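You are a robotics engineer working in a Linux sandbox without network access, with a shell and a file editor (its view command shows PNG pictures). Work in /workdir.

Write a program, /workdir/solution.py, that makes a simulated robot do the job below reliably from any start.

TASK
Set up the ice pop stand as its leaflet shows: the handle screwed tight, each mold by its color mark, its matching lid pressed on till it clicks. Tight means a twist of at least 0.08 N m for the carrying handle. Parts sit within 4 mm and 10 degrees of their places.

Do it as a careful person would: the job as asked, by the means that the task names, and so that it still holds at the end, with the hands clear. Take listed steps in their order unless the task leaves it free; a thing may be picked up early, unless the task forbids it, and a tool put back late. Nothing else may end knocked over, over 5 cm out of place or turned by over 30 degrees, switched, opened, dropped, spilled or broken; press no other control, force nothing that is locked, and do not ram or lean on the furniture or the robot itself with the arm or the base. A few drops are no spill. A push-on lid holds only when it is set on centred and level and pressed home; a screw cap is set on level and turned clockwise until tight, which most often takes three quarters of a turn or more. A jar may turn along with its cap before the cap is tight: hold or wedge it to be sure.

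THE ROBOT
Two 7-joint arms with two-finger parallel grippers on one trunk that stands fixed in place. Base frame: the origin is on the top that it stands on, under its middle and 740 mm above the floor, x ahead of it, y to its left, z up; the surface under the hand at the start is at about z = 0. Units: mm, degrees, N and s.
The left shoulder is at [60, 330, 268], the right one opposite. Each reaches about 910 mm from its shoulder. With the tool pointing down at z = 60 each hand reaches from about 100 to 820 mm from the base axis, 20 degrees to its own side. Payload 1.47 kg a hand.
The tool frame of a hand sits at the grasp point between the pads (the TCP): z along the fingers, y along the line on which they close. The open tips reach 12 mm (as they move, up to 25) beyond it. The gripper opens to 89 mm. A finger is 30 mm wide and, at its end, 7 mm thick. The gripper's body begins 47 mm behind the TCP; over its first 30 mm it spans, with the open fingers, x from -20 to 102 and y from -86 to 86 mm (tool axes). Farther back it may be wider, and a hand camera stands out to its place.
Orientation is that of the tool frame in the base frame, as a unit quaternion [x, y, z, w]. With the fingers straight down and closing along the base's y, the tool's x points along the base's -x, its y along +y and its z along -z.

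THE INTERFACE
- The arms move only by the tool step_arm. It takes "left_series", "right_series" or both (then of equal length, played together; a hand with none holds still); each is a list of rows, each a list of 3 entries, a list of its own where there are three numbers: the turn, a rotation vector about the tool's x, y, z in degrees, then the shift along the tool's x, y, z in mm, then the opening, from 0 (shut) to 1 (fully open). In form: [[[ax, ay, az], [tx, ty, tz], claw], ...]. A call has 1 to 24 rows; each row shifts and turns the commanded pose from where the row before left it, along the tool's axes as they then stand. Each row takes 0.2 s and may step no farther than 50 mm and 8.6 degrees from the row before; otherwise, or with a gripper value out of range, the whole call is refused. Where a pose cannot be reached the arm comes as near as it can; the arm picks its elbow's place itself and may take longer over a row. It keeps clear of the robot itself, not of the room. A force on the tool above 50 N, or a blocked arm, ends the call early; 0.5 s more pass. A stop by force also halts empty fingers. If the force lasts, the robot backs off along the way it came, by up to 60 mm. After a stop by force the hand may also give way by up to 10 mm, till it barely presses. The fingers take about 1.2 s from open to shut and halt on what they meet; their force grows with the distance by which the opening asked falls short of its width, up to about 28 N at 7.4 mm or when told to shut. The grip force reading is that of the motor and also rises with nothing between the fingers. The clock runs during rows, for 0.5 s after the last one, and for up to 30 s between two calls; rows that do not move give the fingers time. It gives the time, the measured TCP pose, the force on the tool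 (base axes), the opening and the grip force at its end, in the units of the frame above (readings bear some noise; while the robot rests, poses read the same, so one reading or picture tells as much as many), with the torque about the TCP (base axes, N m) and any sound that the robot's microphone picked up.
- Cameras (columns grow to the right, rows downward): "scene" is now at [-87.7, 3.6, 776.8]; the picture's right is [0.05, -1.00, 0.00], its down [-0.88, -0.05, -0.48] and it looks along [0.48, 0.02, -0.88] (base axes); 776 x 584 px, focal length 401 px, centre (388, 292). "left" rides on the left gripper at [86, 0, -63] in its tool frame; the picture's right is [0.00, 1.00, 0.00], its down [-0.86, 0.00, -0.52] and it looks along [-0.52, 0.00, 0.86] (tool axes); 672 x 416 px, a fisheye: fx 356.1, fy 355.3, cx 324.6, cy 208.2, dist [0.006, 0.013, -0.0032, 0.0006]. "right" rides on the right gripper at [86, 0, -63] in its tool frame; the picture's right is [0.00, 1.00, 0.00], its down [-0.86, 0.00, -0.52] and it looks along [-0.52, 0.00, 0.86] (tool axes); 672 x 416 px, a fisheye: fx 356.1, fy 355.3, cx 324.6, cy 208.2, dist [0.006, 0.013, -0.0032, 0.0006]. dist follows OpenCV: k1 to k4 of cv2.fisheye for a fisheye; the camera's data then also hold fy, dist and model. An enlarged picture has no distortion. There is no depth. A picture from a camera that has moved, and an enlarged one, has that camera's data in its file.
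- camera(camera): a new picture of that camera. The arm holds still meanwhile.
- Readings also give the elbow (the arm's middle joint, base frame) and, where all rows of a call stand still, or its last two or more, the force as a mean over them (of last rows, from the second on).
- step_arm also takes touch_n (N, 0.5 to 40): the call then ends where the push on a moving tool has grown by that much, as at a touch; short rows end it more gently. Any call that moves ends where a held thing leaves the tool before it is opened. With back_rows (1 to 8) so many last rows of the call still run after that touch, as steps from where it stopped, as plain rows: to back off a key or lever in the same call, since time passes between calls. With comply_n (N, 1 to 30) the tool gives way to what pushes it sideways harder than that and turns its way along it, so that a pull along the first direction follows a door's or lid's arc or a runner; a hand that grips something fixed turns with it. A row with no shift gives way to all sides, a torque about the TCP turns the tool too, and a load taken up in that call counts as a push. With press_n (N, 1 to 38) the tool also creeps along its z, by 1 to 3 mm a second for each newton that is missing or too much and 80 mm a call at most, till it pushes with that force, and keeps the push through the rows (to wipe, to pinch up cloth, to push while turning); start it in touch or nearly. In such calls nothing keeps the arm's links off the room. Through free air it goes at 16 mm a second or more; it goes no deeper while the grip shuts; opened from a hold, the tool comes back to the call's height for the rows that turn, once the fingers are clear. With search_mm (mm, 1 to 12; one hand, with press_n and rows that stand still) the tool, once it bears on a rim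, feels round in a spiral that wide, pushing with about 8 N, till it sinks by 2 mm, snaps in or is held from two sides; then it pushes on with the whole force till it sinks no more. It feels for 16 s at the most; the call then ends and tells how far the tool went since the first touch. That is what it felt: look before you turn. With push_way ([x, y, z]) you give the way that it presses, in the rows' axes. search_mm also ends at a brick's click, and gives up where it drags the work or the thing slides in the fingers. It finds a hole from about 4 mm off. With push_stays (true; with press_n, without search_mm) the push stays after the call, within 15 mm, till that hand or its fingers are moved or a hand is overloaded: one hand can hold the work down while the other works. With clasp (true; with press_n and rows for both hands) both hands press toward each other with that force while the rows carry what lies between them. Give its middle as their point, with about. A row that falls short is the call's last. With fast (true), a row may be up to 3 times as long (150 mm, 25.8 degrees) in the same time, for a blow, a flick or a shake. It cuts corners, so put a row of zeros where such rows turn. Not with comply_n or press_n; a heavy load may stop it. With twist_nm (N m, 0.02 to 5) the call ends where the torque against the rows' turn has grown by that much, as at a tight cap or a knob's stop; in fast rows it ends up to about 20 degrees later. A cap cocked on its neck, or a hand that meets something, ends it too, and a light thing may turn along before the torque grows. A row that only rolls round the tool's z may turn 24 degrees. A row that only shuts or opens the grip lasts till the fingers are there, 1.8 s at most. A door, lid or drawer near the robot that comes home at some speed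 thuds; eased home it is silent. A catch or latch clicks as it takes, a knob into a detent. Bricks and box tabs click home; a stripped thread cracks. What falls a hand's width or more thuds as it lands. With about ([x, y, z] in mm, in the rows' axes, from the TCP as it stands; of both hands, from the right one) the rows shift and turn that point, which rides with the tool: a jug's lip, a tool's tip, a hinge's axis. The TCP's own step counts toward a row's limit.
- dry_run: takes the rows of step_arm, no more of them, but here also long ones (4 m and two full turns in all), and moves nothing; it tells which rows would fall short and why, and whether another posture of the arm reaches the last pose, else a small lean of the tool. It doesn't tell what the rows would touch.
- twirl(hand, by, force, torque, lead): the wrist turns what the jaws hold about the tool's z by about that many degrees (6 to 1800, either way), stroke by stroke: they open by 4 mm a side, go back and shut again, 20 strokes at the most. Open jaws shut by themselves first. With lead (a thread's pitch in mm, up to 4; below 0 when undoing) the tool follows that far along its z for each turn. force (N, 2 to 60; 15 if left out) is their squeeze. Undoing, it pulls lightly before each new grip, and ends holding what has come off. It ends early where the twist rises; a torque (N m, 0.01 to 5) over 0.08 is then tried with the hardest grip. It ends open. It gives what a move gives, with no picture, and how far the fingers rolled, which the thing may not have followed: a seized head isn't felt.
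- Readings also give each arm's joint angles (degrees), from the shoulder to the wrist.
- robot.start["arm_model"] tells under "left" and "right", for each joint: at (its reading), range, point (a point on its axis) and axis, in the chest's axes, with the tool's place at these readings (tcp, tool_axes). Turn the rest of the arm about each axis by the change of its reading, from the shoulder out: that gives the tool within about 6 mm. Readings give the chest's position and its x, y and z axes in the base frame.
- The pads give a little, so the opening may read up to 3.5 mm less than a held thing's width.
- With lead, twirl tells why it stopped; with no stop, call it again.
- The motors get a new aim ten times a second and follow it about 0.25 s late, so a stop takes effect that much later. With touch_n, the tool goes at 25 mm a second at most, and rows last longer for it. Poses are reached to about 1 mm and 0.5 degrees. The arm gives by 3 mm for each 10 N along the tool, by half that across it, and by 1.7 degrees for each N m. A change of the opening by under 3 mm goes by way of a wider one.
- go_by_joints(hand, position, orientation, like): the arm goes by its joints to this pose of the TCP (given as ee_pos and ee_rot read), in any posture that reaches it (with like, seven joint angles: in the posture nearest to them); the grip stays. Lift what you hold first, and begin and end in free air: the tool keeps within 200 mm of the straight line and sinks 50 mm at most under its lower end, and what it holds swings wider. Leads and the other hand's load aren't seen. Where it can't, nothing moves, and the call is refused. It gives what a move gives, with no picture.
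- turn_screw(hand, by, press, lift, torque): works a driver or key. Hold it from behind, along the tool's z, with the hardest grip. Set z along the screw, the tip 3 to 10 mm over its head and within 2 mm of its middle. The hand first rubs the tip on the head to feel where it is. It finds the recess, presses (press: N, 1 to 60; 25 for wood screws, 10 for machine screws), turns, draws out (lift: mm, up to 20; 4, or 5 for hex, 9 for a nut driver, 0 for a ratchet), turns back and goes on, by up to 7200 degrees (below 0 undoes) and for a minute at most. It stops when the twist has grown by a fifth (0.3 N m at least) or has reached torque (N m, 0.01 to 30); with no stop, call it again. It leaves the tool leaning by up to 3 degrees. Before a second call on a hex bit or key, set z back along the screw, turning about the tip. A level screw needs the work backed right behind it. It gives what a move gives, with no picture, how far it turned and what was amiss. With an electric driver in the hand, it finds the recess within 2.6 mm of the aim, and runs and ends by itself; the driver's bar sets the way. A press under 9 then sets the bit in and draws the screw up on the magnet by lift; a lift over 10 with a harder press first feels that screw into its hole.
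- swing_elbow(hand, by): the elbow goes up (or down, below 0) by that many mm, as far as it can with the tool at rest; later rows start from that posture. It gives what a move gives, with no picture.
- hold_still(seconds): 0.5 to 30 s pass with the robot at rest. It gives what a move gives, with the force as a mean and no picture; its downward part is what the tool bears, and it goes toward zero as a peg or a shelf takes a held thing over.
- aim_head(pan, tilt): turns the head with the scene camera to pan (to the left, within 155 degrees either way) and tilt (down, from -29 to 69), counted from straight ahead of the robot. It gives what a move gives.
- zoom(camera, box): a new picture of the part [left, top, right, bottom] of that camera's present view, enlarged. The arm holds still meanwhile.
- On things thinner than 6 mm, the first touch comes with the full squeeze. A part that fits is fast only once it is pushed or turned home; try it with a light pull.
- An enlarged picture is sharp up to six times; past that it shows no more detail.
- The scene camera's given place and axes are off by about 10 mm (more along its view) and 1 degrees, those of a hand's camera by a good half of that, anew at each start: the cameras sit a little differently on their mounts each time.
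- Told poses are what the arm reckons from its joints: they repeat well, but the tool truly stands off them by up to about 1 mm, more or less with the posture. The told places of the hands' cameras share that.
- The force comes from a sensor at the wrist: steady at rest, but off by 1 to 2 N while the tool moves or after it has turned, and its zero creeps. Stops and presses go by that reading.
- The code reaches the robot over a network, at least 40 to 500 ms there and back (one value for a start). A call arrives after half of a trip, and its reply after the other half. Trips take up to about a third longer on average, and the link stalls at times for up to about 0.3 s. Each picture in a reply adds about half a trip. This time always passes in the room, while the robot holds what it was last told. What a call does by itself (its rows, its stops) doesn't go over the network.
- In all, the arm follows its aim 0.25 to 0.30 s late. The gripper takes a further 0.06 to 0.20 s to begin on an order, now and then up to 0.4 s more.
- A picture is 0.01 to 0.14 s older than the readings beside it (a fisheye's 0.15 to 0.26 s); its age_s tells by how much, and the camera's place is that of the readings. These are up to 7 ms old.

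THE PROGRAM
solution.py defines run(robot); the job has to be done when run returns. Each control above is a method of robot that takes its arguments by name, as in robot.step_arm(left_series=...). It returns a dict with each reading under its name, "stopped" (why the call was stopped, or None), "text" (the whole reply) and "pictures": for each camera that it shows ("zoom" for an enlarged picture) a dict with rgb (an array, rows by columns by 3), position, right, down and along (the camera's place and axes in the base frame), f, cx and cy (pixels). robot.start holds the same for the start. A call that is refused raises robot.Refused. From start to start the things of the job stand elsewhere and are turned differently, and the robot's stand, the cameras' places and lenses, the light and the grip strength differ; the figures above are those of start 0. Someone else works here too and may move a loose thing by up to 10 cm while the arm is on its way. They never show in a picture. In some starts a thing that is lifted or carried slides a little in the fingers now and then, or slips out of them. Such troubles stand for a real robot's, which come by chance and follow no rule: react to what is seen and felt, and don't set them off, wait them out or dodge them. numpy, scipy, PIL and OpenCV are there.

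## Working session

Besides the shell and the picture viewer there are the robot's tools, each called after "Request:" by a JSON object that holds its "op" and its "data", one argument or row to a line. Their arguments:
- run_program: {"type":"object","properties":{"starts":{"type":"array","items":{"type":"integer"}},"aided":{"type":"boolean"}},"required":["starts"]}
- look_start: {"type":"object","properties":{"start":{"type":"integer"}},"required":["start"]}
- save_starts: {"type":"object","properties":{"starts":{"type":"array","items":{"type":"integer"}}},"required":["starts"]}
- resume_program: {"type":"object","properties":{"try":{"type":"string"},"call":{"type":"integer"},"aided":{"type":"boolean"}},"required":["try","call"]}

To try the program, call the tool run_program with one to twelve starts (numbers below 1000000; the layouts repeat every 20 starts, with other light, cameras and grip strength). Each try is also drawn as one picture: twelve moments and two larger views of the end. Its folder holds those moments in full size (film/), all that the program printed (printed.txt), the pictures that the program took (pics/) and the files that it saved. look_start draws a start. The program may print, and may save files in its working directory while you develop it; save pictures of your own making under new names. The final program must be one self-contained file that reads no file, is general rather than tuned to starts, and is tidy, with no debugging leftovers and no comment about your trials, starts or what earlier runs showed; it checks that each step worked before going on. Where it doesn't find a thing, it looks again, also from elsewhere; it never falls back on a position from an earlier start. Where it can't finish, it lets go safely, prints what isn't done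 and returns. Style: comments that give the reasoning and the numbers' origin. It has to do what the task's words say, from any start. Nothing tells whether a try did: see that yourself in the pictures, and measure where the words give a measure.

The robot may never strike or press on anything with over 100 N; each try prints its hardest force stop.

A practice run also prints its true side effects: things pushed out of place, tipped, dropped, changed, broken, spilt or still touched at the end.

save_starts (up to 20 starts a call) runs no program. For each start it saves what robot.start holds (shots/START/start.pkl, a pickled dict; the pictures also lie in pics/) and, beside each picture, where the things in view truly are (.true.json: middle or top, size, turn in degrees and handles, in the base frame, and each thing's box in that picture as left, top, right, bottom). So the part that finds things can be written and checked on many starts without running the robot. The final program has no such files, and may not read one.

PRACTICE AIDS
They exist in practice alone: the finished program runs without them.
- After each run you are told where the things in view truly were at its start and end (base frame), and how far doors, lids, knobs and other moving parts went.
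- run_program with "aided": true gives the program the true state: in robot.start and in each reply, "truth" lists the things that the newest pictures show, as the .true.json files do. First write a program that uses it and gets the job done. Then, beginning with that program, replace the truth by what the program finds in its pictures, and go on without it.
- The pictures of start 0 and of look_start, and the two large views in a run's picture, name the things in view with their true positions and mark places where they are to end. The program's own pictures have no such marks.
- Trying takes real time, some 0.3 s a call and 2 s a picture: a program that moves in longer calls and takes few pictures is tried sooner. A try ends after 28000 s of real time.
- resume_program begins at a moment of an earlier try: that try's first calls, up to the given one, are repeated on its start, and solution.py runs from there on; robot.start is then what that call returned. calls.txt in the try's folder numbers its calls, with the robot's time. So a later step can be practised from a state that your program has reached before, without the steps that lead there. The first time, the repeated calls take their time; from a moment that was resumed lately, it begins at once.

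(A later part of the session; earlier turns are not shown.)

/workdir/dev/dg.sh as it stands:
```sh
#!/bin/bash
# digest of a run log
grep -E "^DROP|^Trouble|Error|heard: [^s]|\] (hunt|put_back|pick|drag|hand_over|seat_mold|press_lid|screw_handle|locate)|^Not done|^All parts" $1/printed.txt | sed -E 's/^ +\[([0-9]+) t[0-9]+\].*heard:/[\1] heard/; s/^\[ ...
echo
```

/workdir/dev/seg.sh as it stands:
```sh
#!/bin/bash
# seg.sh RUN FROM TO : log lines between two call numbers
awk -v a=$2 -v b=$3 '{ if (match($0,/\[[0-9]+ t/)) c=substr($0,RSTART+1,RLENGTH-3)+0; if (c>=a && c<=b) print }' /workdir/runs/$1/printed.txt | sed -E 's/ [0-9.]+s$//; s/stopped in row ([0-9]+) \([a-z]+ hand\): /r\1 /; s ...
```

Request:
{"op": "run_program", "data": {
  "starts": [160,166,167,168,177,179],
  "aided": true
}}

```text
start 160: the program ran to its end; ended at 956 s after 400 calls; force stops 0; side effects: none; picture: runs/025_start160/film.png
truly, at the start (base frame, mm): pop stand middle [240.0, -3.0, 25.0], turned -94.0 degrees; pop mold middle [218.0, 197.0, 21.0], turned -86.0 degrees; pop mold middle [342.0, 206.0, 21.0], turned -86.0 degrees; pop mold middle [271.0, 287.0, 21.0], turned -86.0 degrees; pop mold middle [385.0, 296.0, 21.0], turned -86.0 degrees; pop mold middle [236.0, -170.0, 21.0], turned -90.0 degrees; pop mold middle [321.0, -256.0, 21.0], turned -90.0 degrees; stick lid middle [360.0, 83.0, 71.0], turned -90.0 degrees; stick lid middle [360.0, 7.0, 71.0], turned -90.0 degrees; stick lid middle [360.0, -69.0, 71.0], turned -90.0 degrees; stick lid middle [428.0, 83.0, 71.0], turned -90.0 degrees; stick lid middle [428.0, 7.0, 71.0], turned -90.0 degrees; stick lid middle [428.0, -69.0, 71.0], turned -90.0 degrees; carrying handle middle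 [399.0, -214.0, 82.0], turned 177.0 degrees; ice pop leaflet middle [579.0, -4.0, 133.0], turned -91.0 degrees; lid rack middle [399.0, 7.0, 40.0], turned -90.0 degrees
truly, at the end (base frame, mm): pop stand middle [210.0, 9.0, 25.0], turned -96.0 degrees; pop mold middle [171.0, -54.0, 50.0], turned -95.0 degrees; pop mold middle [236.0, -60.0, 50.0], turned 85.0 degrees; pop mold middle [183.0, 77.0, 50.0], turned -95.0 degrees; pop mold middle [242.0, 5.0, 50.0], turned 84.0 degrees; pop mold middle [177.0, 12.0, 50.0], turned -94.0 degrees; pop mold middle [248.0, 70.0, 50.0], turned 87.0 degrees; stick lid middle [183.0, 77.0, 83.0], turned 85.0 degrees; stick lid middle [248.0, 70.0, 83.0], turned -94.0 degrees; stick lid middle [177.0, 12.0, 83.0], turned -95.0 degrees; stick lid middle [236.0, -60.0, 83.0], turned 85.0 degrees; stick lid middle [171.0, -54.0, 83.0], turned -95.0 degrees; stick lid middle [242.0, 5.0, 83.0], turned 84.0 degrees; carrying handle middle [210.0, 9.0, 109.0], turned -50.0 degrees; mold board middle [301.0, 246.0, 16.0], turned -86.0 degrees; handle board middle [324.0, -213.0, 16.0], turned -90.0 degrees
1] fetch black lid
[362 t877] pick black lid right end 
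   fit207 lid black v91(r1) s0.84 [360.  -69.9  79.6] h0 err[-0.  -0.9 -0.4] tilt 0/0 0.2s
   fit208 lid black v92(r1) s0.97 [360.6 -69.5  78.9] h0 err[ 0.6 -0.5 -1.1] tilt 0/0 0.2s
[371 t896] press_lid right 
   fit209 stand any v93(r1) s0.94 [209.8   8.1  37.1] h-5 err[-0.2 -0.9 -0.4] tilt 0/0 0.1s
   fit210 lid black v93(r1) s0.74 [172.9  10.  209.3] h-5 err[ 1.9 -1.  -0.7] tilt 0/0 0.1s
   fit211 lid black v93(r1) s0.75 [173.2  10.  209. ] h-5 err[ 2.2 -1.1 -1. ] tilt 0/0 0.3s
   fit212 mold black v93(r1) s0.91 [178.2  10.9  92.7] h-4 err[ 0.1 -1.1  0.2] tilt 0/0 0.0s
   [374 t906] step_arm right [177.   11.5 128.4] F[0.5 0.2 1.5] w21.8 stopped in row 22 (right hand): TOUCH heard: snap
   fit213 lid black v94(r1) s0.74 [177.6  11.5  91.2] h-4 err[ 0.9 -0.5 -0.8] tilt 2/0 0.1s
   fit214 lid black v94(r1) s0.76 [177.1  11.5  91.7] h-5 err[ 0.4 -0.5 -0.3] tilt 2/0 0.1s
[377 t909] fetch green lid
[379 t914] pick green lid left end 
   fit215 lid green v95(l1) s0.93 [359.4  82.5  79.6] h0 err[-0.6 -0.5 -0.4] tilt 0/0 0.2s
   fit216 lid green v96(l1) s1.00 [359.3  82.2  79.1] h0 err[-0.6 -0.8 -0.9] tilt 0/0 0.2s
[391 t937] press_lid left 
   fit217 stand any v97(l1) s1.00 [209.5   8.1  37.1] h-5 err[-0.6 -0.9 -0.4] tilt 0/0 0.1s
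   fit218 lid green v97(l1) s0.91 [178.4  77.  209. ] h175 err[ 0.4 -1.  -1. ] tilt 0/0 0.1s
   fit219 mold green v97(l1) s0.93 [184.   77.   92.7] h-5 err[-0.1 -1.   0.2] tilt 0/0 0.0s
   [394 t947] step_arm left [181.7  76.5 127.9] F[-0.1  0.1  3.7] w21.8  heard: snap
   fit220 lid green v98(l1) s0.84 [183.5  75.6  91.3] h-5 err[ 0.7 -1.4 -0.7] tilt 2/0 0.1s
[397 t950] inspect
[397 t950] look_round
   fit221 rack any v99(s1) s0.77 [208.3   7.7  37. ] h-5  0.4s
   fit222 handle None v100(s1) s0.89 [208.7   8.1  36.7] h-5 err[-1.9 -0.8 -0.8] tilt 1/0 0.0s
   fit223 lid yellow v100(s1) s0.84 [235.1 -60.6  92.4] h-5 err[-0.7 -0.6  0.4] tilt 1/0 0.1s
   fit224 lid blue v100(s1) s0.79 [240.6   4.5  92.6] h-5 err[-1.4 -0.5  0.6] tilt 0/0 0.1s
   fit225 lid pink v100(s1) s0.77 [246.9  69.7  92.1] h-4 err[-0.9 -0.3  0.1] tilt 1/0 0.1s
   fit226 lid purple v100(s1) s0.84 [170.  -54.8  92.2] h-5 err[-0.8 -0.8  0.2] tilt 1/0 0.1s
   fit227 lid black v100(s1) s0.88 [175.7  11.5  92.1] h-4 err[-1.1 -0.5  0.1] tilt 1/0 0.1s
   fit228 lid green v100(s1) s0.84 [181.7  75.7  91.9] h-5 err[-1.1 -1.4 -0.1] tilt 1/0 0.1s
All parts are fitted.
END calls 400 views 101 t 955 cpu 96 real 1604 rss 315

start 166: the program ran to its end; ended at 964 s after 375 calls; force stops 0; side effects: none; picture: runs/025_start166/film.png
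truly, at the start (base frame, mm): pop stand middle [303.0, -7.0, 25.0], turned -90.0 degrees; pop mold middle [266.0, 203.0, 21.0], turned -93.0 degrees; pop mold middle [391.0, 195.0, 21.0], turned -93.0 degrees; pop mold middle [331.0, 285.0, 21.0], turned -93.0 degrees; pop mold middle [446.0, 278.0, 21.0], turned -93.0 degrees; pop mold middle [286.0, -170.0, 21.0], turned -90.0 degrees; pop mold middle [371.0, -256.0, 21.0], turned -90.0 degrees; stick lid middle [410.0, 83.0, 71.0], turned -90.0 degrees; stick lid middle [410.0, 7.0, 71.0], turned -90.0 degrees; stick lid middle [410.0, -69.0, 71.0], turned -90.0 degrees; stick lid middle [478.0, 83.0, 71.0], turned -90.0 degrees; stick lid middle [478.0, 7.0, 71.0], turned -90.0 degrees; stick lid middle [478.0, -69.0, 71.0], turned -90.0 degrees; carrying handle middle [466.0, -192.0, 82.0], turned 16.0 degrees; mold board middle [356.0, 241.0, 16.0], turned -93.0 degrees; handle board middle [374.0, -213.0, 16.0], turned -90.0 degrees
truly, at the end (base frame, mm): pop stand middle [302.0, -7.0, 25.0], turned -91.0 degrees; pop mold middle [269.0, -72.0, 50.0], turned -90.0 degrees; pop mold middle [334.0, -74.0, 50.0], turned 89.0 degrees; pop mold middle [271.0, 60.0, 50.0], turned -88.0 degrees; pop mold middle [335.0, -8.0, 50.0], turned 89.0 degrees; pop mold middle [270.0, -7.0, 50.0], turned -92.0 degrees; pop mold middle [336.0, 57.0, 50.0], turned 91.0 degrees; stick lid middle [271.0, 60.0, 83.0], turned 91.0 degrees; stick lid middle [336.0, 57.0, 83.0], turned -89.0 degrees; stick lid middle [270.0, -7.0, 83.0], turned 89.0 degrees; stick lid middle [334.0, -74.0, 83.0], turned -92.0 degrees; stick lid middle [269.0, -72.0, 83.0], turned -90.0 degrees; stick lid middle [335.0, -8.0, 83.0], turned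 90.0 degrees; carrying handle middle [302.0, -7.0, 109.0], turned 153.0 degrees; mold board middle [356.0, 241.0, 16.0], turned -93.0 degrees; handle board middle [374.0, -213.0, 16.0], turned -90.0 degrees
[-0.4 -0.8 -0.7] tilt 1/0 0.2s
[347 t900] press_lid right 
   fit156 stand any v86(r1) s0.80 [302.7  -8.3  37.3] h-1 err[ 0.7 -1.3 -0.2] tilt 0/0 0.1s
   fit157 lid black v86(r1) s0.79 [265.3  -6.7 209.1] h178 err[ 0.5 -0.8 -0.9] tilt 1/1 0.1s
   fit158 mold black v86(r1) s0.86 [271.6  -7.8  92.9] h-2 err[ 0.6 -0.8  0.4] tilt 0/0 0.0s
   [350 t911] step_arm right [270.9  -8.  128.3] F[ 0.3 -0.1  1.1] w21.9 stopped in row 22 (right hand): TOUCH heard: snap
   fit159 lid black v87(r1) s0.69 [270.5  -7.8  92.1] h-2 err[ 0.3 -0.9  0.1] tilt 1/0 0.1s
   fit160 lid black v87(r1) s0.72 [269.8  -7.8  92.8] h-2 err[-0.4 -1.   0.8] tilt 2/0 0.1s
[353 t915] fetch green lid
[355 t920] pick green lid left end 
   fit161 lid green v88(l1) s0.99 [409.6  82.9  79.5] h-0 err[-0.3 -0.1 -0.5] tilt 0/0 0.2s
   fit162 lid green v89(l1) s0.98 [409.9  83.   79.1] h-0 err[-0.   0.1 -0.9] tilt 0/0 0.2s
[366 t944] press_lid left 
   fit163 stand any v90(l1) s1.00 [302.4  -6.6  37.3] h-1 err[ 0.4  0.4 -0.2] tilt 0/0 0.1s
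   fit164 lid green v90(l1) s0.96 [267.4  58.1 209.2] h178 err[ 1.5  0.2 -0.8] tilt 0/0 0.1s
   fit165 mold green v90(l1) s0.91 [270.9  60.1  92.8] h1 err[-0.2  0.1  0.3] tilt 0/0 0.0s
   [369 t955] step_arm left [270.   59.4 128.8] F[0.1 0.1 0.9] w21.9 stopped in row 22 (left hand): TOUCH heard: snap
   fit166 lid green v91(l1) s0.85 [271.3  59.7  92. ] h1 err[ 0.5 -0.3  0. ] tilt 2/0 0.1s
[372 t958] inspect
[372 t958] look_round
   fit167 rack any v92(s1) s0.84 [301.5  -9.1  37.2] h-2  0.4s
   fit168 handle None v93(s1) s1.00 [301.7  -8.   37. ] h-2 err[-0.5 -1.7 -0.5] tilt 1/0 0.0s
   fit169 lid yellow v93(s1) s0.73 [332.4 -74.9  92.6] h-3 err[-1.4 -0.9  0.6] tilt 1/0 0.1s
   fit170 lid yellow v93(s1) s0.75 [332.2 -74.9  92.6] h1 err[-1.6 -0.9  0.6] tilt 1/0 0.2s
   fit171 lid blue v93(s1) s0.71 [334.3 -10.   92.9] h-1 err[-0.8 -2.   0.9] tilt 0/0 0.1s
   fit172 lid blue v93(s1) s0.77 [334.2  -9.8  92.8] h2 err[-0.9 -1.8  0.8] tilt 0/0 0.2s
   fit173 lid pink v93(s1) s0.71 [336.2  55.5  92.4] h0 err[ 0.4 -1.5  0.4] tilt 1/0 0.1s
   fit174 lid pink v93(s1) s0.72 [336.1  55.4  92.3] h3 err[ 0.2 -1.5  0.3] tilt 1/0 0.2s
   fit175 lid purple v93(s1) s0.80 [267.2 -73.3  92.5] h-0 err[-1.6 -1.2  0.5] tilt 1/0 0.1s
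   fit176 lid black v93(s1) s0.81 [269.6  -8.5  92.1] h-2 err[-0.2 -1.5  0.1] tilt 1/0 0.2s
   fit177 lid green v93(s1) s0.84 [270.8  58.3  92.7] h0 err[ 0.  -1.7  0.7] tilt 1/0 0.1s
All parts are fitted.
END calls 375 views 94 t 963 cpu 83 real 1597 rss 296

start 167: the program ran to its end; ended at 1159 s after 431 calls; force stops 0; side effects: none; picture: runs/025_start167/film.png
truly, at the start (base frame, mm): pop stand middle [200.0, 103.0, 25.0], turned -99.0 degrees; pop mold middle [218.0, 302.0, 21.0], turned -89.0 degrees; pop mold middle [343.0, 305.0, 21.0], turned -89.0 degrees; pop mold middle [276.0, 389.0, 21.0], turned -89.0 degrees; pop mold middle [391.0, 392.0, 21.0], turned -89.0 degrees; pop mold middle [236.0, -70.0, 21.0], turned -90.0 degrees; pop mold middle [321.0, -156.0, 21.0], turned -90.0 degrees; stick lid middle [360.0, 183.0, 71.0], turned -90.0 degrees; stick lid middle [360.0, 107.0, 71.0], turned -90.0 degrees; stick lid middle [360.0, 31.0, 71.0], turned -90.0 degrees; stick lid middle [428.0, 183.0, 71.0], turned -90.0 degrees; stick lid middle [428.0, 107.0, 71.0], turned -90.0 degrees; stick lid middle [428.0, 31.0, 71.0], turned -90.0 degrees; carrying handle middle [380.0, -125.0, 82.0], turned -94.0 degrees; mold board middle [305.0, 347.0, 16.0], turned -89.0 degrees; ice pop leaflet middle [574.0, 98.0, 133.0], turned -91.0 degrees
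truly, at the end (base frame, mm): pop stand middle [200.0, 103.0, 25.0], turned -99.0 degrees; pop mold middle [157.0, 42.0, 50.0], turned -98.0 degrees; pop mold middle [223.0, 33.0, 50.0], turned 81.0 degrees; pop mold middle [331.0, 317.0, 21.0], turned 148.0 degrees; pop mold middle [232.0, 98.0, 50.0], turned 82.0 degrees; pop mold middle [169.0, 108.0, 50.0], turned -98.0 degrees; pop mold middle [242.0, 163.0, 50.0], turned 83.0 degrees; stick lid middle [360.0, 183.0, 71.0], turned -90.0 degrees; stick lid middle [242.0, 163.0, 83.0], turned -98.0 degrees; stick lid middle [169.0, 108.0, 83.0], turned 82.0 degrees; stick lid middle [223.0, 33.0, 83.0], turned 80.0 degrees; stick lid middle [157.0, 42.0, 83.0], turned -98.0 degrees; stick lid middle [232.0, 98.0, 83.0], turned 82.0 degrees; carrying handle middle [200.0, 103.0, 109.0], turned -96.0 degrees; mold board middle [305.0, 347.0, 16.0], turned -89.0 degrees; purple t-shirt middle [267.0, -645.0, 29.0], its own corners (two of the hem, then the upper outer ends) [[288.0, -596.0, 2.0], [282.0, -662.0, 1.0], [286.0, -728.0, 1.0], [230.0, -579.0, 1.0]], the middle of its top edge [256.0, -697.0, 24.0], 20% lying open
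r[ 0.9  0.8 -1. ] tilt 0/0 0.1s
   fit509 lid purple v107(l1) s1.00 [154.2  44.4 209. ] h-9 err[ 1.2  1.4 -1. ] tilt 0/0 0.1s
   fit510 mold purple v107(l1) s0.96 [159.9  43.5  91.9] h-8 err[ 0.9  0.6 -0.6] tilt 0/0 0.0s
   [405 t1101] step_arm left [157.5  42.7 127.8] F[-0.3  0.2  1. ] w22.0 stopped in row 22 (left hand): TOUCH heard: snap
   fit511 lid purple v108(l1) s0.85 [158.9  43.4  90.9] h-8 err[ 2.1  1.4 -1.1] tilt 2/0 0.1s
[408 t1105] fetch black lid
[411 t1112] pick black lid right end 
   fit512 lid black v109(r1) s0.89 [359.2  31.8  79.5] h0 err[-0.7  0.8 -0.5] tilt 1/0 0.3s
   fit513 lid black v110(r1) s0.98 [359.1  31.8  79.3] h0 err[-0.8  0.8 -0.7] tilt 1/0 0.2s
[422 t1138] press_lid right 
   fit514 stand any v111(r1) s1.00 [200.5 102.7  36.6] h-8 err[ 0.5 -0.2 -0.9] tilt 0/0 0.1s
   fit515 lid black v111(r1) s0.72 [165.5 109.1 207.9] h172 err[ 0.7  0.  -1.1] tilt 1/1 0.2s
   fit516 lid black v111(r1) s0.73 [165.7 109.  207.9] h172 err[ 0.9  0.  -1.1] tilt 1/1 0.4s
   fit517 mold black v111(r1) s0.87 [169.6 106.9  92.1] h-8 err[ 0.6 -0.  -0.4] tilt 0/0 0.0s
   [425 t1149] step_arm right [167.5 107.7 126. ] F[0.2 0.3 0.9] w22.0 stopped in row 22 (right hand): TOUCH heard: snap
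   fit518 lid black v112(r1) s0.83 [169.9 107.5  91.6] h-8 err[ 1.2 -0.6 -0.4] tilt 2/0 0.1s
[428 t1153] inspect
[428 t1153] look_round
   fit519 rack any v113(s1) s0.73 [200.3 103.3  36.5] h-9  0.3s
   fit520 rack green v113(s1) s0.80 [392.6 107.   79.4] h-0  0.1s
   fit521 mold green v113(s1) s0.92 [307.1 279.7  22.5] h57 err[-1.  -1.4  0.6] tilt 89/89 0.0s
   fit522 lid green v113(s1) s0.93 [359.2 183.4  78.9] h1 err[-0.7  0.5 -1.1] tilt 1/0 0.0s
   fit523 handle None v114(s1) s0.82 [200.7 103.6  36.3] h-9 err[ 0.1  0.4 -1.2] tilt 1/0 0.0s
   fit524 lid yellow v114(s1) s0.83 [222.8  33.2  92. ] h-10 err[-0.1  0.1  0. ] tilt 1/0 0.1s
   fit525 lid blue v114(s1) s0.70 [231.6  98.9  92. ] h-8 err[-0.4  0.9 -0. ] tilt 1/0 0.1s
   fit526 lid blue v114(s1) s0.80 [230.2  98.8  92.4] h-4 err[-1.8  0.7  0.4] tilt 0/0 0.2s
   fit527 lid pink v114(s1) s0.73 [241.5 163.6  91.9] h-8 err[-0.3  0.5 -0.1] tilt 1/0 0.1s
   fit528 lid pink v114(s1) s0.73 [241.5 163.6  91.9] h-8 err[-0.3  0.5 -0.1] tilt 1/0 0.2s
   fit529 lid purple v114(s1) s0.86 [157.8  43.2  91.2] h-8 err[ 0.9  1.1 -0.8] tilt 1/0 0.1s
   fit530 lid black v114(s1) s0.89 [169.2 107.9  91.8] h-8 err[ 0.3 -0.2 -0.2] tilt 1/0 0.2s
Not done: green mold, green lid
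END calls 431 views 115 t 1158 cpu 196 real 1894 rss 297

start 168: the program ran to its end; ended at 1116 s after 401 calls; force stops 0; side effects: none; picture: runs/025_start168/film.png
truly, at the start (base frame, mm): pop stand middle [293.0, 6.0, 25.0], turned -89.0 degrees; pop mold middle [272.0, 187.0, 21.0], turned -88.0 degrees; pop mold middle [397.0, 192.0, 21.0], turned -88.0 degrees; pop mold middle [329.0, 276.0, 21.0], turned -88.0 degrees; pop mold middle [444.0, 280.0, 21.0], turned -88.0 degrees; pop mold middle [286.0, -170.0, 21.0], turned -90.0 degrees; pop mold middle [371.0, -256.0, 21.0], turned -90.0 degrees; stick lid middle [410.0, 83.0, 71.0], turned -90.0 degrees; stick lid middle [410.0, 7.0, 71.0], turned -90.0 degrees; stick lid middle [410.0, -69.0, 71.0], turned -90.0 degrees; stick lid middle [478.0, 83.0, 71.0], turned -90.0 degrees; stick lid middle [478.0, 7.0, 71.0], turned -90.0 degrees; stick lid middle [478.0, -69.0, 71.0], turned -90.0 degrees; carrying handle middle [459.0, -168.0, 82.0], turned -90.0 degrees; handle board middle [374.0, -213.0, 16.0], turned -90.0 degrees; lid rack middle [449.0, 7.0, 40.0], turned -90.0 degrees
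truly, at the end (base frame, mm): pop stand middle [293.0, 6.0, 25.0], turned -89.0 degrees; pop mold middle [262.0, -60.0, 50.0], turned -86.0 degrees; pop mold middle [327.0, -61.0, 50.0], turned 91.0 degrees; pop mold middle [259.0, 71.0, 50.0], turned -88.0 degrees; pop mold middle [325.0, 7.0, 50.0], turned 92.0 degrees; pop mold middle [261.0, 5.0, 50.0], turned -88.0 degrees; pop mold middle [325.0, 71.0, 50.0], turned 92.0 degrees; stick lid middle [260.0, 71.0, 83.0], turned 91.0 degrees; stick lid middle [325.0, 71.0, 83.0], turned -89.0 degrees; stick lid middle [261.0, 5.0, 83.0], turned 92.0 degrees; stick lid middle [327.0, -61.0, 83.0], turned 90.0 degrees; stick lid middle [262.0, -60.0, 83.0], turned -87.0 degrees; stick lid middle [325.0, 7.0, 83.0], turned 93.0 degrees; carrying handle middle [293.0, 6.0, 109.0], turned 46.0 degrees; mold board middle [358.0, 234.0, 16.0], turned -88.0 degrees; handle board middle [374.0, -213.0, 16.0], turned -90.0 degrees
.84 [262.  -59.4  91.3] h3 err[ 0.3  0.6 -0.7] tilt 2/0 0.1s
[359 t1012] fetch black lid
[362 t1019] pick black lid right end 
   fit180 lid black v86(r1) s0.84 [408.8 -68.5  79.4] h0 err[-1.1  0.5 -0.6] tilt 1/0 0.2s
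   fit181 lid black v87(r1) s0.90 [409.  -68.6  79. ] h0 err[-0.9  0.4 -1. ] tilt 1/0 0.2s
[373 t1047] press_lid right 
   fit182 stand any v88(r1) s0.98 [293.3   6.2  37.2] h1 err[ 0.3  0.3 -0.3] tilt 0/0 0.1s
   fit183 lid black v88(r1) s0.78 [256.3   6.6 209.1] h-179 err[ 1.4  0.6 -0.9] tilt 1/1 0.1s
   fit184 mold black v88(r1) s0.88 [262.    4.9  92.7] h2 err[0.  1.  0.2] tilt 0/0 0.0s
   [376 t1058] step_arm right [260.2   4.8 128.2] F[0.1 0.1 0.9] w22.1 stopped in row 22 (right hand): TOUCH heard: snap
   fit185 lid black v89(r1) s0.81 [261.6   5.   91.4] h2 err[ 0.9  0.  -0.6] tilt 2/0 0.1s
[379 t1062] fetch green lid
[381 t1068] pick green lid left end 
   fit186 lid green v90(l1) s0.90 [409.3  84.   79.4] h0 err[-0.6  1.  -0.6] tilt 1/0 0.2s
   fit187 lid green v91(l1) s0.98 [409.4  83.7  79.1] h0 err[-0.5  0.7 -0.9] tilt 1/0 0.3s
[392 t1094] press_lid left 
   fit188 stand any v92(l1) s0.99 [293.5   7.   37.1] h1 err[ 0.5  1.  -0.4] tilt 0/0 0.1s
   fit189 lid green v92(l1) s0.96 [255.3  72.4 209.4] h-179 err[ 0.5  0.4 -1.6] tilt 1/1 0.1s
   fit190 mold green v92(l1) s0.96 [260.4  70.9  92.7] h2 err[-0.6  1.   0.2] tilt 0/0 0.0s
   [395 t1106] step_arm left [258.1  70.2 128. ] F[0.1 0.1 0.4] w22.1 stopped in row 22 (left hand): TOUCH heard: snap
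   fit191 lid green v93(l1) s0.84 [259.6  72.1  91.5] h1 err[-0.1  1.1 -0.5] tilt 2/0 0.1s
[398 t1109] inspect
[398 t1109] look_round
   fit192 rack any v94(s1) s0.80 [292.2   6.1  37.1] h1  0.5s
   fit193 handle None v95(s1) s1.00 [292.2   5.8  37. ] h1 err[-0.7  0.2 -0.5] tilt 0/0 0.0s
   fit194 lid yellow v95(s1) s0.73 [326.1 -60.1  92.7] h1 err[-0.8  0.8  0.7] tilt 1/0 0.2s
   fit195 lid yellow v95(s1) s0.73 [326.1 -60.1  92.7] h1 err[-0.8  0.8  0.7] tilt 1/0 0.3s
   fit196 lid blue v95(s1) s0.78 [324.1   7.5  92.2] h3 err[-1.   0.4  0.2] tilt 0/0 0.2s
   fit197 lid pink v95(s1) s0.75 [323.5  71.4  92.3] h2 err[-1.4  0.5  0.3] tilt 1/0 0.2s
   fit198 lid purple v95(s1) s0.82 [261.4 -59.6  92.5] h3 err[-0.4  0.4  0.5] tilt 1/0 0.2s
   fit199 lid black v95(s1) s0.82 [260.6   5.1  92.2] h2 err[-0.3  0.1  0.2] tilt 1/0 0.2s
   fit200 lid green v95(s1) s0.84 [258.5  71.   92.2] h2 err[-1.4 -0.   0.2] tilt 1/0 0.2s
All parts are fitted.
END calls 401 views 96 t 1115 cpu 108 real 1705 rss 291

start 177: the program ran to its end; ended at 923 s after 387 calls; force stops 0; side effects: none; picture: runs/025_start177/film.png
truly, at the start (base frame, mm): pop stand middle [290.0, -1.0, 25.0], turned -94.0 degrees; pop mold middle [270.0, 197.0, 21.0], turned -80.0 degrees; pop mold middle [393.0, 218.0, 21.0], turned -80.0 degrees; pop mold middle [314.0, 292.0, 21.0], turned -80.0 degrees; pop mold middle [427.0, 312.0, 21.0], turned -80.0 degrees; pop mold middle [276.0, -175.0, 21.0], turned -89.0 degrees; pop mold middle [362.0, -260.0, 21.0], turned -89.0 degrees; stick lid middle [410.0, 83.0, 71.0], turned -90.0 degrees; stick lid middle [410.0, 7.0, 71.0], turned -90.0 degrees; stick lid middle [410.0, -69.0, 71.0], turned -90.0 degrees; stick lid middle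 [478.0, 83.0, 71.0], turned -90.0 degrees; stick lid middle [478.0, 7.0, 71.0], turned -90.0 degrees; stick lid middle [478.0, -69.0, 71.0], turned -90.0 degrees; carrying handle middle [448.0, -171.0, 82.0], turned -89.0 degrees; handle board middle [364.0, -217.0, 16.0], turned -89.0 degrees; lid rack middle [449.0, 7.0, 40.0], turned -90.0 degrees
truly, at the end (base frame, mm): pop stand middle [290.0, -1.0, 25.0], turned -94.0 degrees; pop mold middle [254.0, -65.0, 50.0], turned 87.0 degrees; pop mold middle [317.0, -70.0, 50.0], turned 86.0 degrees; pop mold middle [263.0, 68.0, 50.0], turned -94.0 degrees; pop mold middle [323.0, -3.0, 50.0], turned 86.0 degrees; pop mold middle [258.0, 2.0, 50.0], turned -96.0 degrees; pop mold middle [328.0, 63.0, 50.0], turned 86.0 degrees; stick lid middle [263.0, 68.0, 83.0], turned 86.0 degrees; stick lid middle [328.0, 63.0, 83.0], turned -94.0 degrees; stick lid middle [258.0, 2.0, 83.0], turned 84.0 degrees; stick lid middle [317.0, -70.0, 83.0], turned 86.0 degrees; stick lid middle [254.0, -65.0, 83.0], turned -93.0 degrees; stick lid middle [323.0, -3.0, 83.0], turned 86.0 degrees; carrying handle middle [290.0, -1.0, 109.0], turned -94.0 degrees; mold board middle [348.0, 254.0, 16.0], turned -80.0 degrees; handle board middle [364.0, -217.0, 16.0], turned -89.0 degrees
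purple v88(l1) s0.83 [254.1 -63.9  92. ] h-3 err[-0.   1.1 -0. ] tilt 1/0 0.2s
[344 t831] fetch black lid
[347 t838] pick black lid right end 
   fit179 lid black v89(r1) s0.86 [409.7 -68.6  79.6] h0 err[-0.2  0.4 -0.4] tilt 1/0 0.2s
   fit180 lid black v90(r1) s0.98 [409.4 -68.6  79.3] h0 err[-0.5  0.4 -0.7] tilt 1/0 0.2s
[358 t863] press_lid right 
   fit181 stand any v91(r1) s0.87 [291.2  -0.7  37. ] h-4 err[ 1.2  0.3 -0.5] tilt 0/0 0.1s
   fit182 lid black v91(r1) s0.77 [254.8   3.3 208.7] h176 err[ 1.9  0.4 -0.3] tilt 1/0 0.2s
   fit183 mold black v91(r1) s0.89 [259.3   2.3  92.6] h-5 err[1.2 0.4 0.1] tilt 0/0 0.0s
   [361 t873] step_arm right [258.1   2.9 128.4] F[ 0.2 -0.4  1.6] w22.0 stopped in row 22 (right hand): TOUCH heard: snap
   fit184 lid black v92(r1) s0.78 [258.8   2.7  91.8] h-6 err[ 1.   0.5 -0.2] tilt 2/0 0.1s
[364 t876] fetch green lid
[366 t881] pick green lid left end 
   fit185 lid green v93(l1) s0.86 [410.   84.   80.1] h0 err[0.1 1.1 0.1] tilt 1/0 0.2s
   fit186 lid green v94(l1) s0.85 [409.7  83.5  79.5] h0 err[-0.2  0.6 -0.5] tilt 1/0 0.2s
[378 t904] press_lid left 
   fit187 stand any v95(l1) s0.99 [290.8   0.2  37. ] h-4 err[ 0.8  1.2 -0.5] tilt 0/0 0.1s
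   fit188 lid green v95(l1) s0.88 [259.2  69.1 209.3] h176 err[ 0.3  1.1 -0.7] tilt 1/0 0.1s
   fit189 mold green v95(l1) s0.86 [264.   68.9  92.6] h-4 err[-0.   0.9  0.1] tilt 0/0 0.0s
   [381 t915] step_arm left [261.5  67.2 128.5] F[0.6 0.  1.1] w22.0 stopped in row 22 (left hand): TOUCH heard: snap
   fit190 lid green v96(l1) s0.84 [263.2  68.7  91.5] h-4 err[ 0.4  0.7 -0.5] tilt 2/0 0.1s
[384 t918] inspect
[384 t918] look_round
   fit191 rack any v97(s1) s0.79 [290.8  -0.9  37. ] h-4  0.5s
   fit192 handle None v98(s1) s0.97 [290.7  -0.6  37. ] h-4 err[ 0.9  0.4 -0.5] tilt 0/0 0.0s
   fit193 lid yellow v98(s1) s0.78 [318.  -70.   92.6] h-4 err[1.1 0.  0.6] tilt 1/0 0.1s
   fit194 lid blue v98(s1) s0.72 [323.9  -2.6  92.6] h-4 err[0.8 0.5 0.6] tilt 0/0 0.1s
   fit195 lid blue v98(s1) s0.72 [323.9  -2.6  92.6] h-4 err[0.8 0.5 0.6] tilt 0/0 0.1s
   fit196 lid pink v98(s1) s0.79 [328.8  63.4  92.7] h-4 err[0.9 0.4 0.7] tilt 1/0 0.1s
   fit197 lid purple v98(s1) s0.78 [254.4 -64.9  92.2] h-3 err[0.6 0.1 0.2] tilt 1/0 0.1s
   fit198 lid black v98(s1) s0.81 [258.4   2.8  92.2] h-5 err[0.5 0.8 0.2] tilt 1/0 0.1s
   fit199 lid green v98(s1) s0.82 [263.3  67.9  92.3] h-4 err[ 0.4 -0.1  0.3] tilt 1/0 0.1s
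All parts are fitted.
END calls 387 views 99 t 922 cpu 102 real 1539 rss 298

start 179: the program ran to its end; ended at 1078 s after 378 calls; force stops 0; side effects: none; picture: runs/025_start179/film.png
truly, at the start (base frame, mm): pop stand middle [303.0, -7.0, 25.0], turned -90.0 degrees; pop mold middle [261.0, 217.0, 21.0], turned -97.0 degrees; pop mold middle [385.0, 201.0, 21.0], turned -97.0 degrees; pop mold middle [331.0, 295.0, 21.0], turned -97.0 degrees; pop mold middle [445.0, 280.0, 21.0], turned -97.0 degrees; pop mold middle [286.0, -170.0, 21.0], turned -90.0 degrees; pop mold middle [371.0, -256.0, 21.0], turned -90.0 degrees; stick lid middle [410.0, 83.0, 71.0], turned -90.0 degrees; stick lid middle [410.0, 7.0, 71.0], turned -90.0 degrees; stick lid middle [410.0, -69.0, 71.0], turned -90.0 degrees; stick lid middle [478.0, 83.0, 71.0], turned -90.0 degrees; stick lid middle [478.0, 7.0, 71.0], turned -90.0 degrees; stick lid middle [478.0, -69.0, 71.0], turned -90.0 degrees; carrying handle middle [419.0, -149.0, 82.0], turned 180.0 degrees; handle board middle [374.0, -213.0, 16.0], turned -90.0 degrees; lid rack middle [449.0, 7.0, 40.0], turned -90.0 degrees
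truly, at the end (base frame, mm): pop stand middle [303.0, -7.0, 25.0], turned -90.0 degrees; pop mold middle [270.0, -72.0, 50.0], turned -89.0 degrees; pop mold middle [336.0, -75.0, 50.0], turned 90.0 degrees; pop mold middle [270.0, 58.0, 50.0], turned -88.0 degrees; pop mold middle [335.0, -7.0, 50.0], turned 92.0 degrees; pop mold middle [271.0, -6.0, 50.0], turned -90.0 degrees; pop mold middle [336.0, 59.0, 50.0], turned 91.0 degrees; stick lid middle [270.0, 58.0, 83.0], turned 92.0 degrees; stick lid middle [336.0, 59.0, 83.0], turned -90.0 degrees; stick lid middle [271.0, -6.0, 83.0], turned 90.0 degrees; stick lid middle [336.0, -75.0, 83.0], turned 89.0 degrees; stick lid middle [270.0, -72.0, 83.0], turned -90.0 degrees; stick lid middle [335.0, -7.0, 83.0], turned 91.0 degrees; carrying handle middle [303.0, -7.0, 109.0], turned -175.0 degrees; mold board middle [353.0, 249.0, 16.0], turned -97.0 degrees; handle board middle [374.0, -213.0, 16.0], turned -90.0 degrees
0.9  0.3 -0.4] tilt 0/0 0.2s
   fit152 lid black v83(r1) s0.94 [408.7 -68.9  79.2] h0 err[-1.2  0.1 -0.8] tilt 0/0 0.2s
[350 t1006] press_lid right 
   fit153 stand any v84(r1) s0.77 [302.7  -7.9  37.2] h0 err[-0.3 -0.9 -0.3] tilt 0/0 0.1s
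   fit154 lid black v84(r1) s0.76 [265.9  -8.6 209.2] h180 err[ 1.  -0.7 -0.8] tilt 1/0 0.1s
   fit155 mold black v84(r1) s0.76 [271.5  -7.   92.8] h0 err[-0.5 -1.   0.3] tilt 0/0 0.0s
   [353 t1017] step_arm right [270.6  -6.6 128.7] F[ 0.3 -0.8  1.4] w22.1 stopped in row 22 (right hand): TOUCH heard: snap
   fit156 lid black v85(r1) s0.72 [271.5  -6.3  91.7] h-0 err[ 0.8 -0.5 -0.3] tilt 2/0 0.1s
   fit157 lid black v85(r1) s0.72 [271.5  -6.3  91.8] h-1 err[ 0.7 -0.5 -0.1] tilt 2/0 0.1s
[356 t1021] fetch green lid
[358 t1028] pick green lid left end 
   fit158 lid green v86(l1) s0.93 [410.5  83.1  79.5] h3 err[ 0.5  0.1 -0.5] tilt 0/0 0.2s
   fit159 lid green v87(l1) s0.94 [411.1  83.4  79.6] h2 err[ 1.2  0.4 -0.4] tilt 0/0 0.2s
[369 t1055] press_lid left 
   fit160 stand any v88(l1) s0.99 [303.5  -7.4  37.1] h0 err[ 0.5 -0.4 -0.4] tilt 0/0 0.1s
   fit161 lid green v88(l1) s0.93 [266.8  56.8 209.3] h177 err[ 1.  -1.2 -0.7] tilt 1/0 0.1s
   fit162 mold green v88(l1) s0.76 [270.9  58.   92.7] h1 err[-0.1 -1.   0.2] tilt 0/0 0.0s
   [372 t1066] step_arm left [269.4  57.8 128.9] F[0.7 0.2 1.3] w22.1 stopped in row 22 (left hand): TOUCH heard: snap
   fit163 lid green v89(l1) s0.79 [271.   57.2  91.6] h2 err[ 1.3 -0.7 -0.4] tilt 2/0 0.1s
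[375 t1070] inspect
[375 t1070] look_round
   fit164 rack any v90(s1) s0.78 [300.7  -8.   37. ] h0  0.4s
   fit165 handle None v91(s1) s1.00 [300.8  -7.8  36.9] h0 err[-2.2 -0.2 -0.6] tilt 1/0 0.0s
   fit166 lid yellow v91(s1) s0.61 [334.  -73.7  92.6] h-0 err[-1.9  1.3  0.6] tilt 1/0 0.1s
   fit167 lid yellow v91(s1) s0.62 [333.8 -73.8  92.5] h-4 err[-2.1  1.1  0.5] tilt 1/0 0.1s
   fit168 lid blue v91(s1) s0.82 [334.1  -6.7  92.4] h2 err[-1.   0.3  0.4] tilt 1/0 0.1s
   fit169 lid pink v91(s1) s0.58 [333.   58.4  92.1] h1 err[-2.9 -0.6  0.1] tilt 1/0 0.1s
   fit170 lid pink v91(s1) s0.62 [333.1  58.2  92.2] h-3 err[-2.8 -0.9  0.2] tilt 1/0 0.2s
   fit171 lid purple v91(s1) s0.78 [269.1 -72.   92.3] h1 err[-0.7 -0.   0.3] tilt 1/0 0.1s
   fit172 lid black v91(s1) s0.81 [269.7  -6.2  92.4] h0 err[-1.2 -0.2  0.4] tilt 1/0 0.1s
   fit173 lid green v91(s1) s0.79 [268.2  56.8  92.5] h2 err[-1.6 -1.3  0.5] tilt 1/0 0.1s
All parts are fitted.
END calls 378 views 92 t 1076 cpu 86 real 1659 rss 296
```

```bash
cd /workdir; for s in 160 166 168 177 179; do echo "== $s"; grep -E "^Trouble" runs/025_start$s/printed.txt | cut -c1-120; done; echo == 167; bash dev/dg.sh runs/025_start167
```

```text
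== 160
Trouble: the stand moved while it was looked at.
Trouble: the stand was too near to the robot to work on.
== 166
== 168
Trouble: go_by_joints was refused: it found no way there; nothing moved.
Trouble: go_by_joints was refused: it found no way there; nothing moved.
Trouble: go_by_joints was refused: it found no way there; nothing moved.
== 177
Trouble: the green mold is no longer where it was.
== 179
== 167
32:pick handle right end; 47:screw_handle right; 63:pick yellow mold left side; 
!! the yellow mold is no longer where it was.
   72:hunt yellow mold; 72:locate yellow mold; 80:pick yellow mold left side; 88:hand_over left; 102:seat_mold right; 114:pick blue mold left side; 122:hand_over left; 135:seat_mold right; 
!! the blue mold has slid in the right hand.
   142:hand_over right; 152:hand_over left; 165:seat_mold right; 176:pick pink mold right side; 185:hand_over right; 198:seat_mold left; 209:pick purple mold left side; 217:hand_over left; 231:seat_mold right; 244:pick black mold left side; 252:hand_over left; 266:seat_mold right; 279:pick green mold left side; 288:hand_over left; 
!! the right arm fell short.
   305:hand_over right; 315:hand_over left; 
!! there is no room to pass the green mold over.
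   317:hand_over left; 
!! there is no room to pass the green mold over.
   317:put_back left; [318] heard thud; 
!! the green mold slipped out of the left hand.
   322:hunt green mold; 323:locate green mold; 
!! there is no room to fit the green mold.
!! there is no room to fit the green mold.
!! there is no room to fit the green mold.
!! there is no room to fit the green mold.
!! there is no room to fit the green mold.
!! there is no room to fit the green mold.
!! there is no room to fit the green mold.
!! there is no room to fit the green mold.
!! there is no room to fit the green mold.
!! there is no room to fit the green mold.
   342:pick yellow lid left end; 353:press_lid left; 360:pick blue lid left end; 370:press_lid left; 377:pick pink lid left end; 386:press_lid left; 393:pick purple lid left end; 402:press_lid left; 411:pick black lid right end; 422:press_lid right; Not done: green mold, green lid; 
```

```bash
cd /workdir; bash dev/seg.sh 025_start167 279 330 | grep -v "fit[0-9]" | head -70; grep -n "" runs/025_start167/calls.txt | sed -n 296,322p | cut -c1-200
```

```text
[279 t751] pick green mold left side 
[288 t770] hand_over left
 [302 t810] step_arm right [175. 172. 299.7] F[-0.4 0.7 -0.6] w45.6 right hand out of reach, approached as far as the arm can: row 21 (row 21: the arm would meet the othe
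Trouble: the right arm fell short.
[302 t810] look_round
[305 t816] hand_over right
[315 t845] hand_over left
Trouble: there is no room to pass the green mold over.
[315 t845] look_round
[317 t850] hand_over left
Trouble: there is no room to pass the green mold over.
[317 t850] put_back left
 [318 t861] step_arm left [330.7 344.6 167.5] F[ 0.2 -0.9 -0.8] w0.0 r15 the held thing left the tool heard: thud
Trouble: the green mold slipped out of the left hand.
[320 t864] look_round
[322 t868] hunt green mold
[323 t868] locate green mold 
[330 t889] fetch green mold
Trouble: there is no room to fit the green mold.
[330 t889] look_round
296:296 792.0 s step_arm
297:297 793.3 s step_arm
298:298 795.0 s step_arm
299:299 797.5 s step_arm
300:300 801.0 s step_arm
301:301 804.7 s step_arm
302:302 810.0 s step_arm
303:303 814.3 s step_arm
304:304 815.6 s go_by_joints
305:305 815.8 s zoom
306:306 826.9 s step_arm
307:307 828.0 s step_arm
308:308 831.6 s step_arm
309:309 831.8 s camera
310:310 832.1 s camera
311:311 835.8 s step_arm
312:312 837.9 s step_arm
313:313 839.2 s step_arm
314:314 840.7 s step_arm
315:315 845.3 s step_arm
316:316 850.3 s step_arm
317:317 850.5 s zoom
318:318 861.0 s step_arm
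319:319 862.7 s hold_still
320:320 864.0 s step_arm
321:321 867.8 s step_arm
322:322 868.0 s zoom
```

```bash
cd /workdir; bash dev/dg.sh runs/025_start168 | cut -c1-600; grep -n -B6 -A3 "go_by_joints was" runs/025_start168/printed.txt | cut -c1-170 | head -60; cat dev/fake.py
```

```text
33:pick handle right end; 50:screw_handle right; 66:pick yellow mold left side; 74:hand_over left; 87:seat_mold right; 99:pick blue mold left side; 107:hand_over left; 118:seat_mold right; 129:pick pink mold right side; 137:hand_over right; 150:seat_mold left; 164:pick purple mold left side; 172:hand_over left; 184:seat_mold right; 195:pick black mold right side; 203:hand_over right; 
!! go_by_joints was refused: it found no way there; nothing moved.
!! go_by_joints was refused: it found no way there; nothing moved.
!! go_by_joints was refused: it found no way there; nothing moved.
   219:put_back left; 227:hunt black mold; 227:locate black mold; 235:pick black mold left end; 245:seat_mold left; 256:pick green mold left side; 264:hand_over left; 277:seat_mold right; 290:pick yellow lid left end; 301:press_lid left; 309:pick blue lid right end; 320:press_lid right; 328:pick pink lid left end; 337:press_lid left; 344:pick purple lid left end; 353:press_lid left; 362:pick black lid right end; 373:press_lid right; 381:pick green lid left end; 392:press_lid left; All parts are fitted.; 

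143-[194 t584] fetch black mold
144-[195 t584] pick black mold right side 
145-   fit111 mold black v50(r1) s0.98 [ 243.8 -169.4   22.2] h0 err[0.3 0.7 0.1] tilt 89/89 0.2s
146-   fit112 mold black v51(r1) s1.00 [ 243.9 -169.5   22. ] h0 err[0.4 0.6 0. ] tilt 89/89 0.2s
147-[203 t602] hand_over right
148-   fit113 mold black v53(l2) s0.77 [ 329.4 -164.   233.5] h-90 err[-0.4  1.7  0.1] tilt 38/38 0.3s
149:Trouble: go_by_joints was refused: it found no way there; nothing moved.
150-[217 t641] look_round
151:Trouble: go_by_joints was refused: it found no way there; nothing moved.
152-[218 t641] look_round
153:Trouble: go_by_joints was refused: it found no way there; nothing moved.
154-[219 t641] put_back left
155-   [222 t652] step_arm left [278.1 175.1  97.8] F[-0.4 -0.3 -0.3] w45.5 stopped in row 11 (left hand): TOUCH 
156-[224 t656] look_round
# offline planner test: kinematic fake robot, vision stubbed
from t1 import *
class Fake:
    class Refused(Exception): pass
    def __init__(s,n):
        s.start=pickle.load(open(f'/workdir/shots/{n}/start.pkl','rb')); s.state=dict(s.start); s.t=0
        s.arms={h:Arm(s.start,h) for h in('left','right')}; s.near=999; s.j4=0
        s.truth=json.load(open(f'/workdir/shots/{n}/pics/000_scene.true.json'))['things']
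    def reply(s,stop=None):
        for h,a in s.arms.items():
            s.state.update({h+'_ee_pos':a.pose[:3,3].copy(),h+'_ee_rot':Rotation.from_matrix(a.pose[:3,:3]).as_quat(),h+'_joint angles':a.joints,h+'_grip_width':a.width})
        return dict(s.state,text='',stopped=stop)
    def aim_head(s,**k): return s.reply()
    def dry_run(s,**k): s.dry=getattr(s,'dry',0)+1; assert len(list(k.values())[0])<=24; return dict(text='')
    def twirl(s,**k): return s.reply('torque')
    def camera(s,camera): return dict(pictures=s.start['pictures'])
    def go_by_joints(s,hand,like,**k): a=s.arms[hand]; s.jumps=getattr(s,'jumps',0)+(distance(a.pose,a.rest)>10); a.joints=np.array(like); a.pose=a.rest; s.t+=1; return s.reply()
    def step_arm(s,**k):
        for h,a in s.arms.items():
            for r,t,c in k.get(h+'_series',[]):
                assert np.linalg.norm(r)<=8.6 and np.linalg.norm(t)<=50,(r,t)
                a.pose=a.pose@shift(*t)@turn(*r); a.joints=a.solve(a.pose,a.joints); a.width=c*88.7; s.t+=.2
                s.near=min(s.near,cdist(*[b.bones(b.joints).reshape(-1,3) for b in s.arms.values()]).min()); s.j4=max(s.j4,a.joints[3])
        s.t+=.7
        return s.reply()
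def desc(T): return f"yaw{(heading(T)):.0f} lean{angle_between(T[:3,2],(0,0,-1))*np.sign(T[2,0]*-1+1e-9):.0f}"
class FakeJob(Job):
    verbose=False; noroute=0
    def look(s,*a): return None
    def sight(s,*a): return True
    def sight_load(s,*a): pass
    def pin_to_stand(s,*a): pass
    def look_round(s): s.overview()
    def check_load(s,a): pass
    def grip(s,arm,o):
        super().grip(arm,o)
        if o==0 and s.handle.fitted and distance(arm.pose,s.handle.pose@end_grasps('handle')[0].tool)<3: arm.width=32
    def hunt(s,p): p.pose=p.hint
    def in_place(s,p,v): p.pose=s.seat(p); return True
    def take(s,arm,part,g):
        s.grip(arm,g.width); arm.load,arm.hold,arm.held_width=part,g.hold,arm.width
        if s.verbose: print(part.name,g.style,arm.side,arm.pose[:3,3].round(),desc(arm.pose),f'cost {g.cost:.1f}')
        return True
    def feel(s,arm,*c,force=6,stride=5):
        s.play(arm,stepped(arm.pose,c,20)); 
        if force==5 and arm.load.kind=='lid': s.clicks+=1
        return 8 if force==3 else 0
    def route(s,arm,goal,onward=()):
        try: return super().route(arm,goal,onward)
        except Trouble:
            s.noroute+=1
            if s.verbose: print('  no route',arm.side,arm.pose[:3,3].round(),desc(arm.pose),arm.joints.round(),'->',goal[:3,3].round(),desc(goal),(s.reach(arm,[goal]) or [np.zeros(1)])[-1].round())
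            raise
    def side_view(s,h,p):
        r=super().side_view(h,p)
        if not r: print('  no side view of',p.name)
        return r
    def plan_hold(s,h,w):
        r=super().plan_hold(h,w); s.held=desc(s.stand.pose@r); return r
    def plan_handover(s,g):
        r=super().plan_handover(g); s.hz.append(int(g.load.middle(r[0]@g.hold)[2]/10+.5)); return r
    def let_go(s,arm):
        s.leans.append(round(angle_between(arm.pose[:3,2],(0,0,-1)))); super().let_go(arm)
def world(P,f,M=np.eye(4),S=np.eye(4)):
    T=f.truth; g=lambda n:[t for t in T if t['name']==n]
    t=g('pop stand')[0]; P.stand.pose=S@M@shift(*t['centre'][:2],37)@turn(z=(t['yaw']+180)%180-90); s=1 if t['yaw']<0 else -1
    P.seats={c:(a*s,b*s) for c,(a,b) in {'yellow': (1, -1), 'blue': (1, 0), 'pink': (1, 1), 'purple': (-1, -1), 'black': (-1, 0), 'green': (-1, 1)}.items()}
    for c,t in zip(('purple','yellow','green','blue','black','pink'),g('pop mold')): P.molds[c].pose=M@resting(P.molds[c],(*t['centre'][:2],10),RESTING['mold'][0],t['yaw']+90)
    for c,t in zip(('green','pink','black','yellow','purple','blue'),g('stick lid')): P.lids[c].pose=M@shift(*t['centre'][:2],80)
    P.handle.pose=M@shift(*g('carrying handle')[0]['centre'][:2],10)
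    rack=shift(*np.mean([l.pose[:3,3] for l in P.lids.values()],0)); P.place_rack(rack); P.backdrop = [rack @ LEAFLET, rack @ WALL]; P.boards = [rack @ b for b in BOARDS]
def dry(n,verbose=True,M=np.eye(4),S=np.eye(4)):
    f=Fake(n); P=FakeJob(f); P.verbose=verbose; P.leans=[]; P.hz=[]; P.held=None; world(P,f,M,S); t0=time.time(); P.overview()
    P.assemble()
    print(n,M[:2,3],P.stand.pose[:2,3].round(),'ok' if all(p.fitted for p in P.parts[1:]) else 'FAIL',f'{f.t:.0f}s sim, {time.time()-t0:.0f}s cpu near {f.near:.0f} j4 {f.j4:.0f} dry {f.dry} noroute {P.noroute} jumps {getattr(f,"jumps",0)} hz {P.hz} leans',P.leans[:6],flush=True)
if __name__=='__main__':
    for a in sys.argv[1:]:
        n,*d=map(int,a.split(',')); dry(n,len(sys.argv)<3,shift(*d[:2]),shift(*d[2:]))
```

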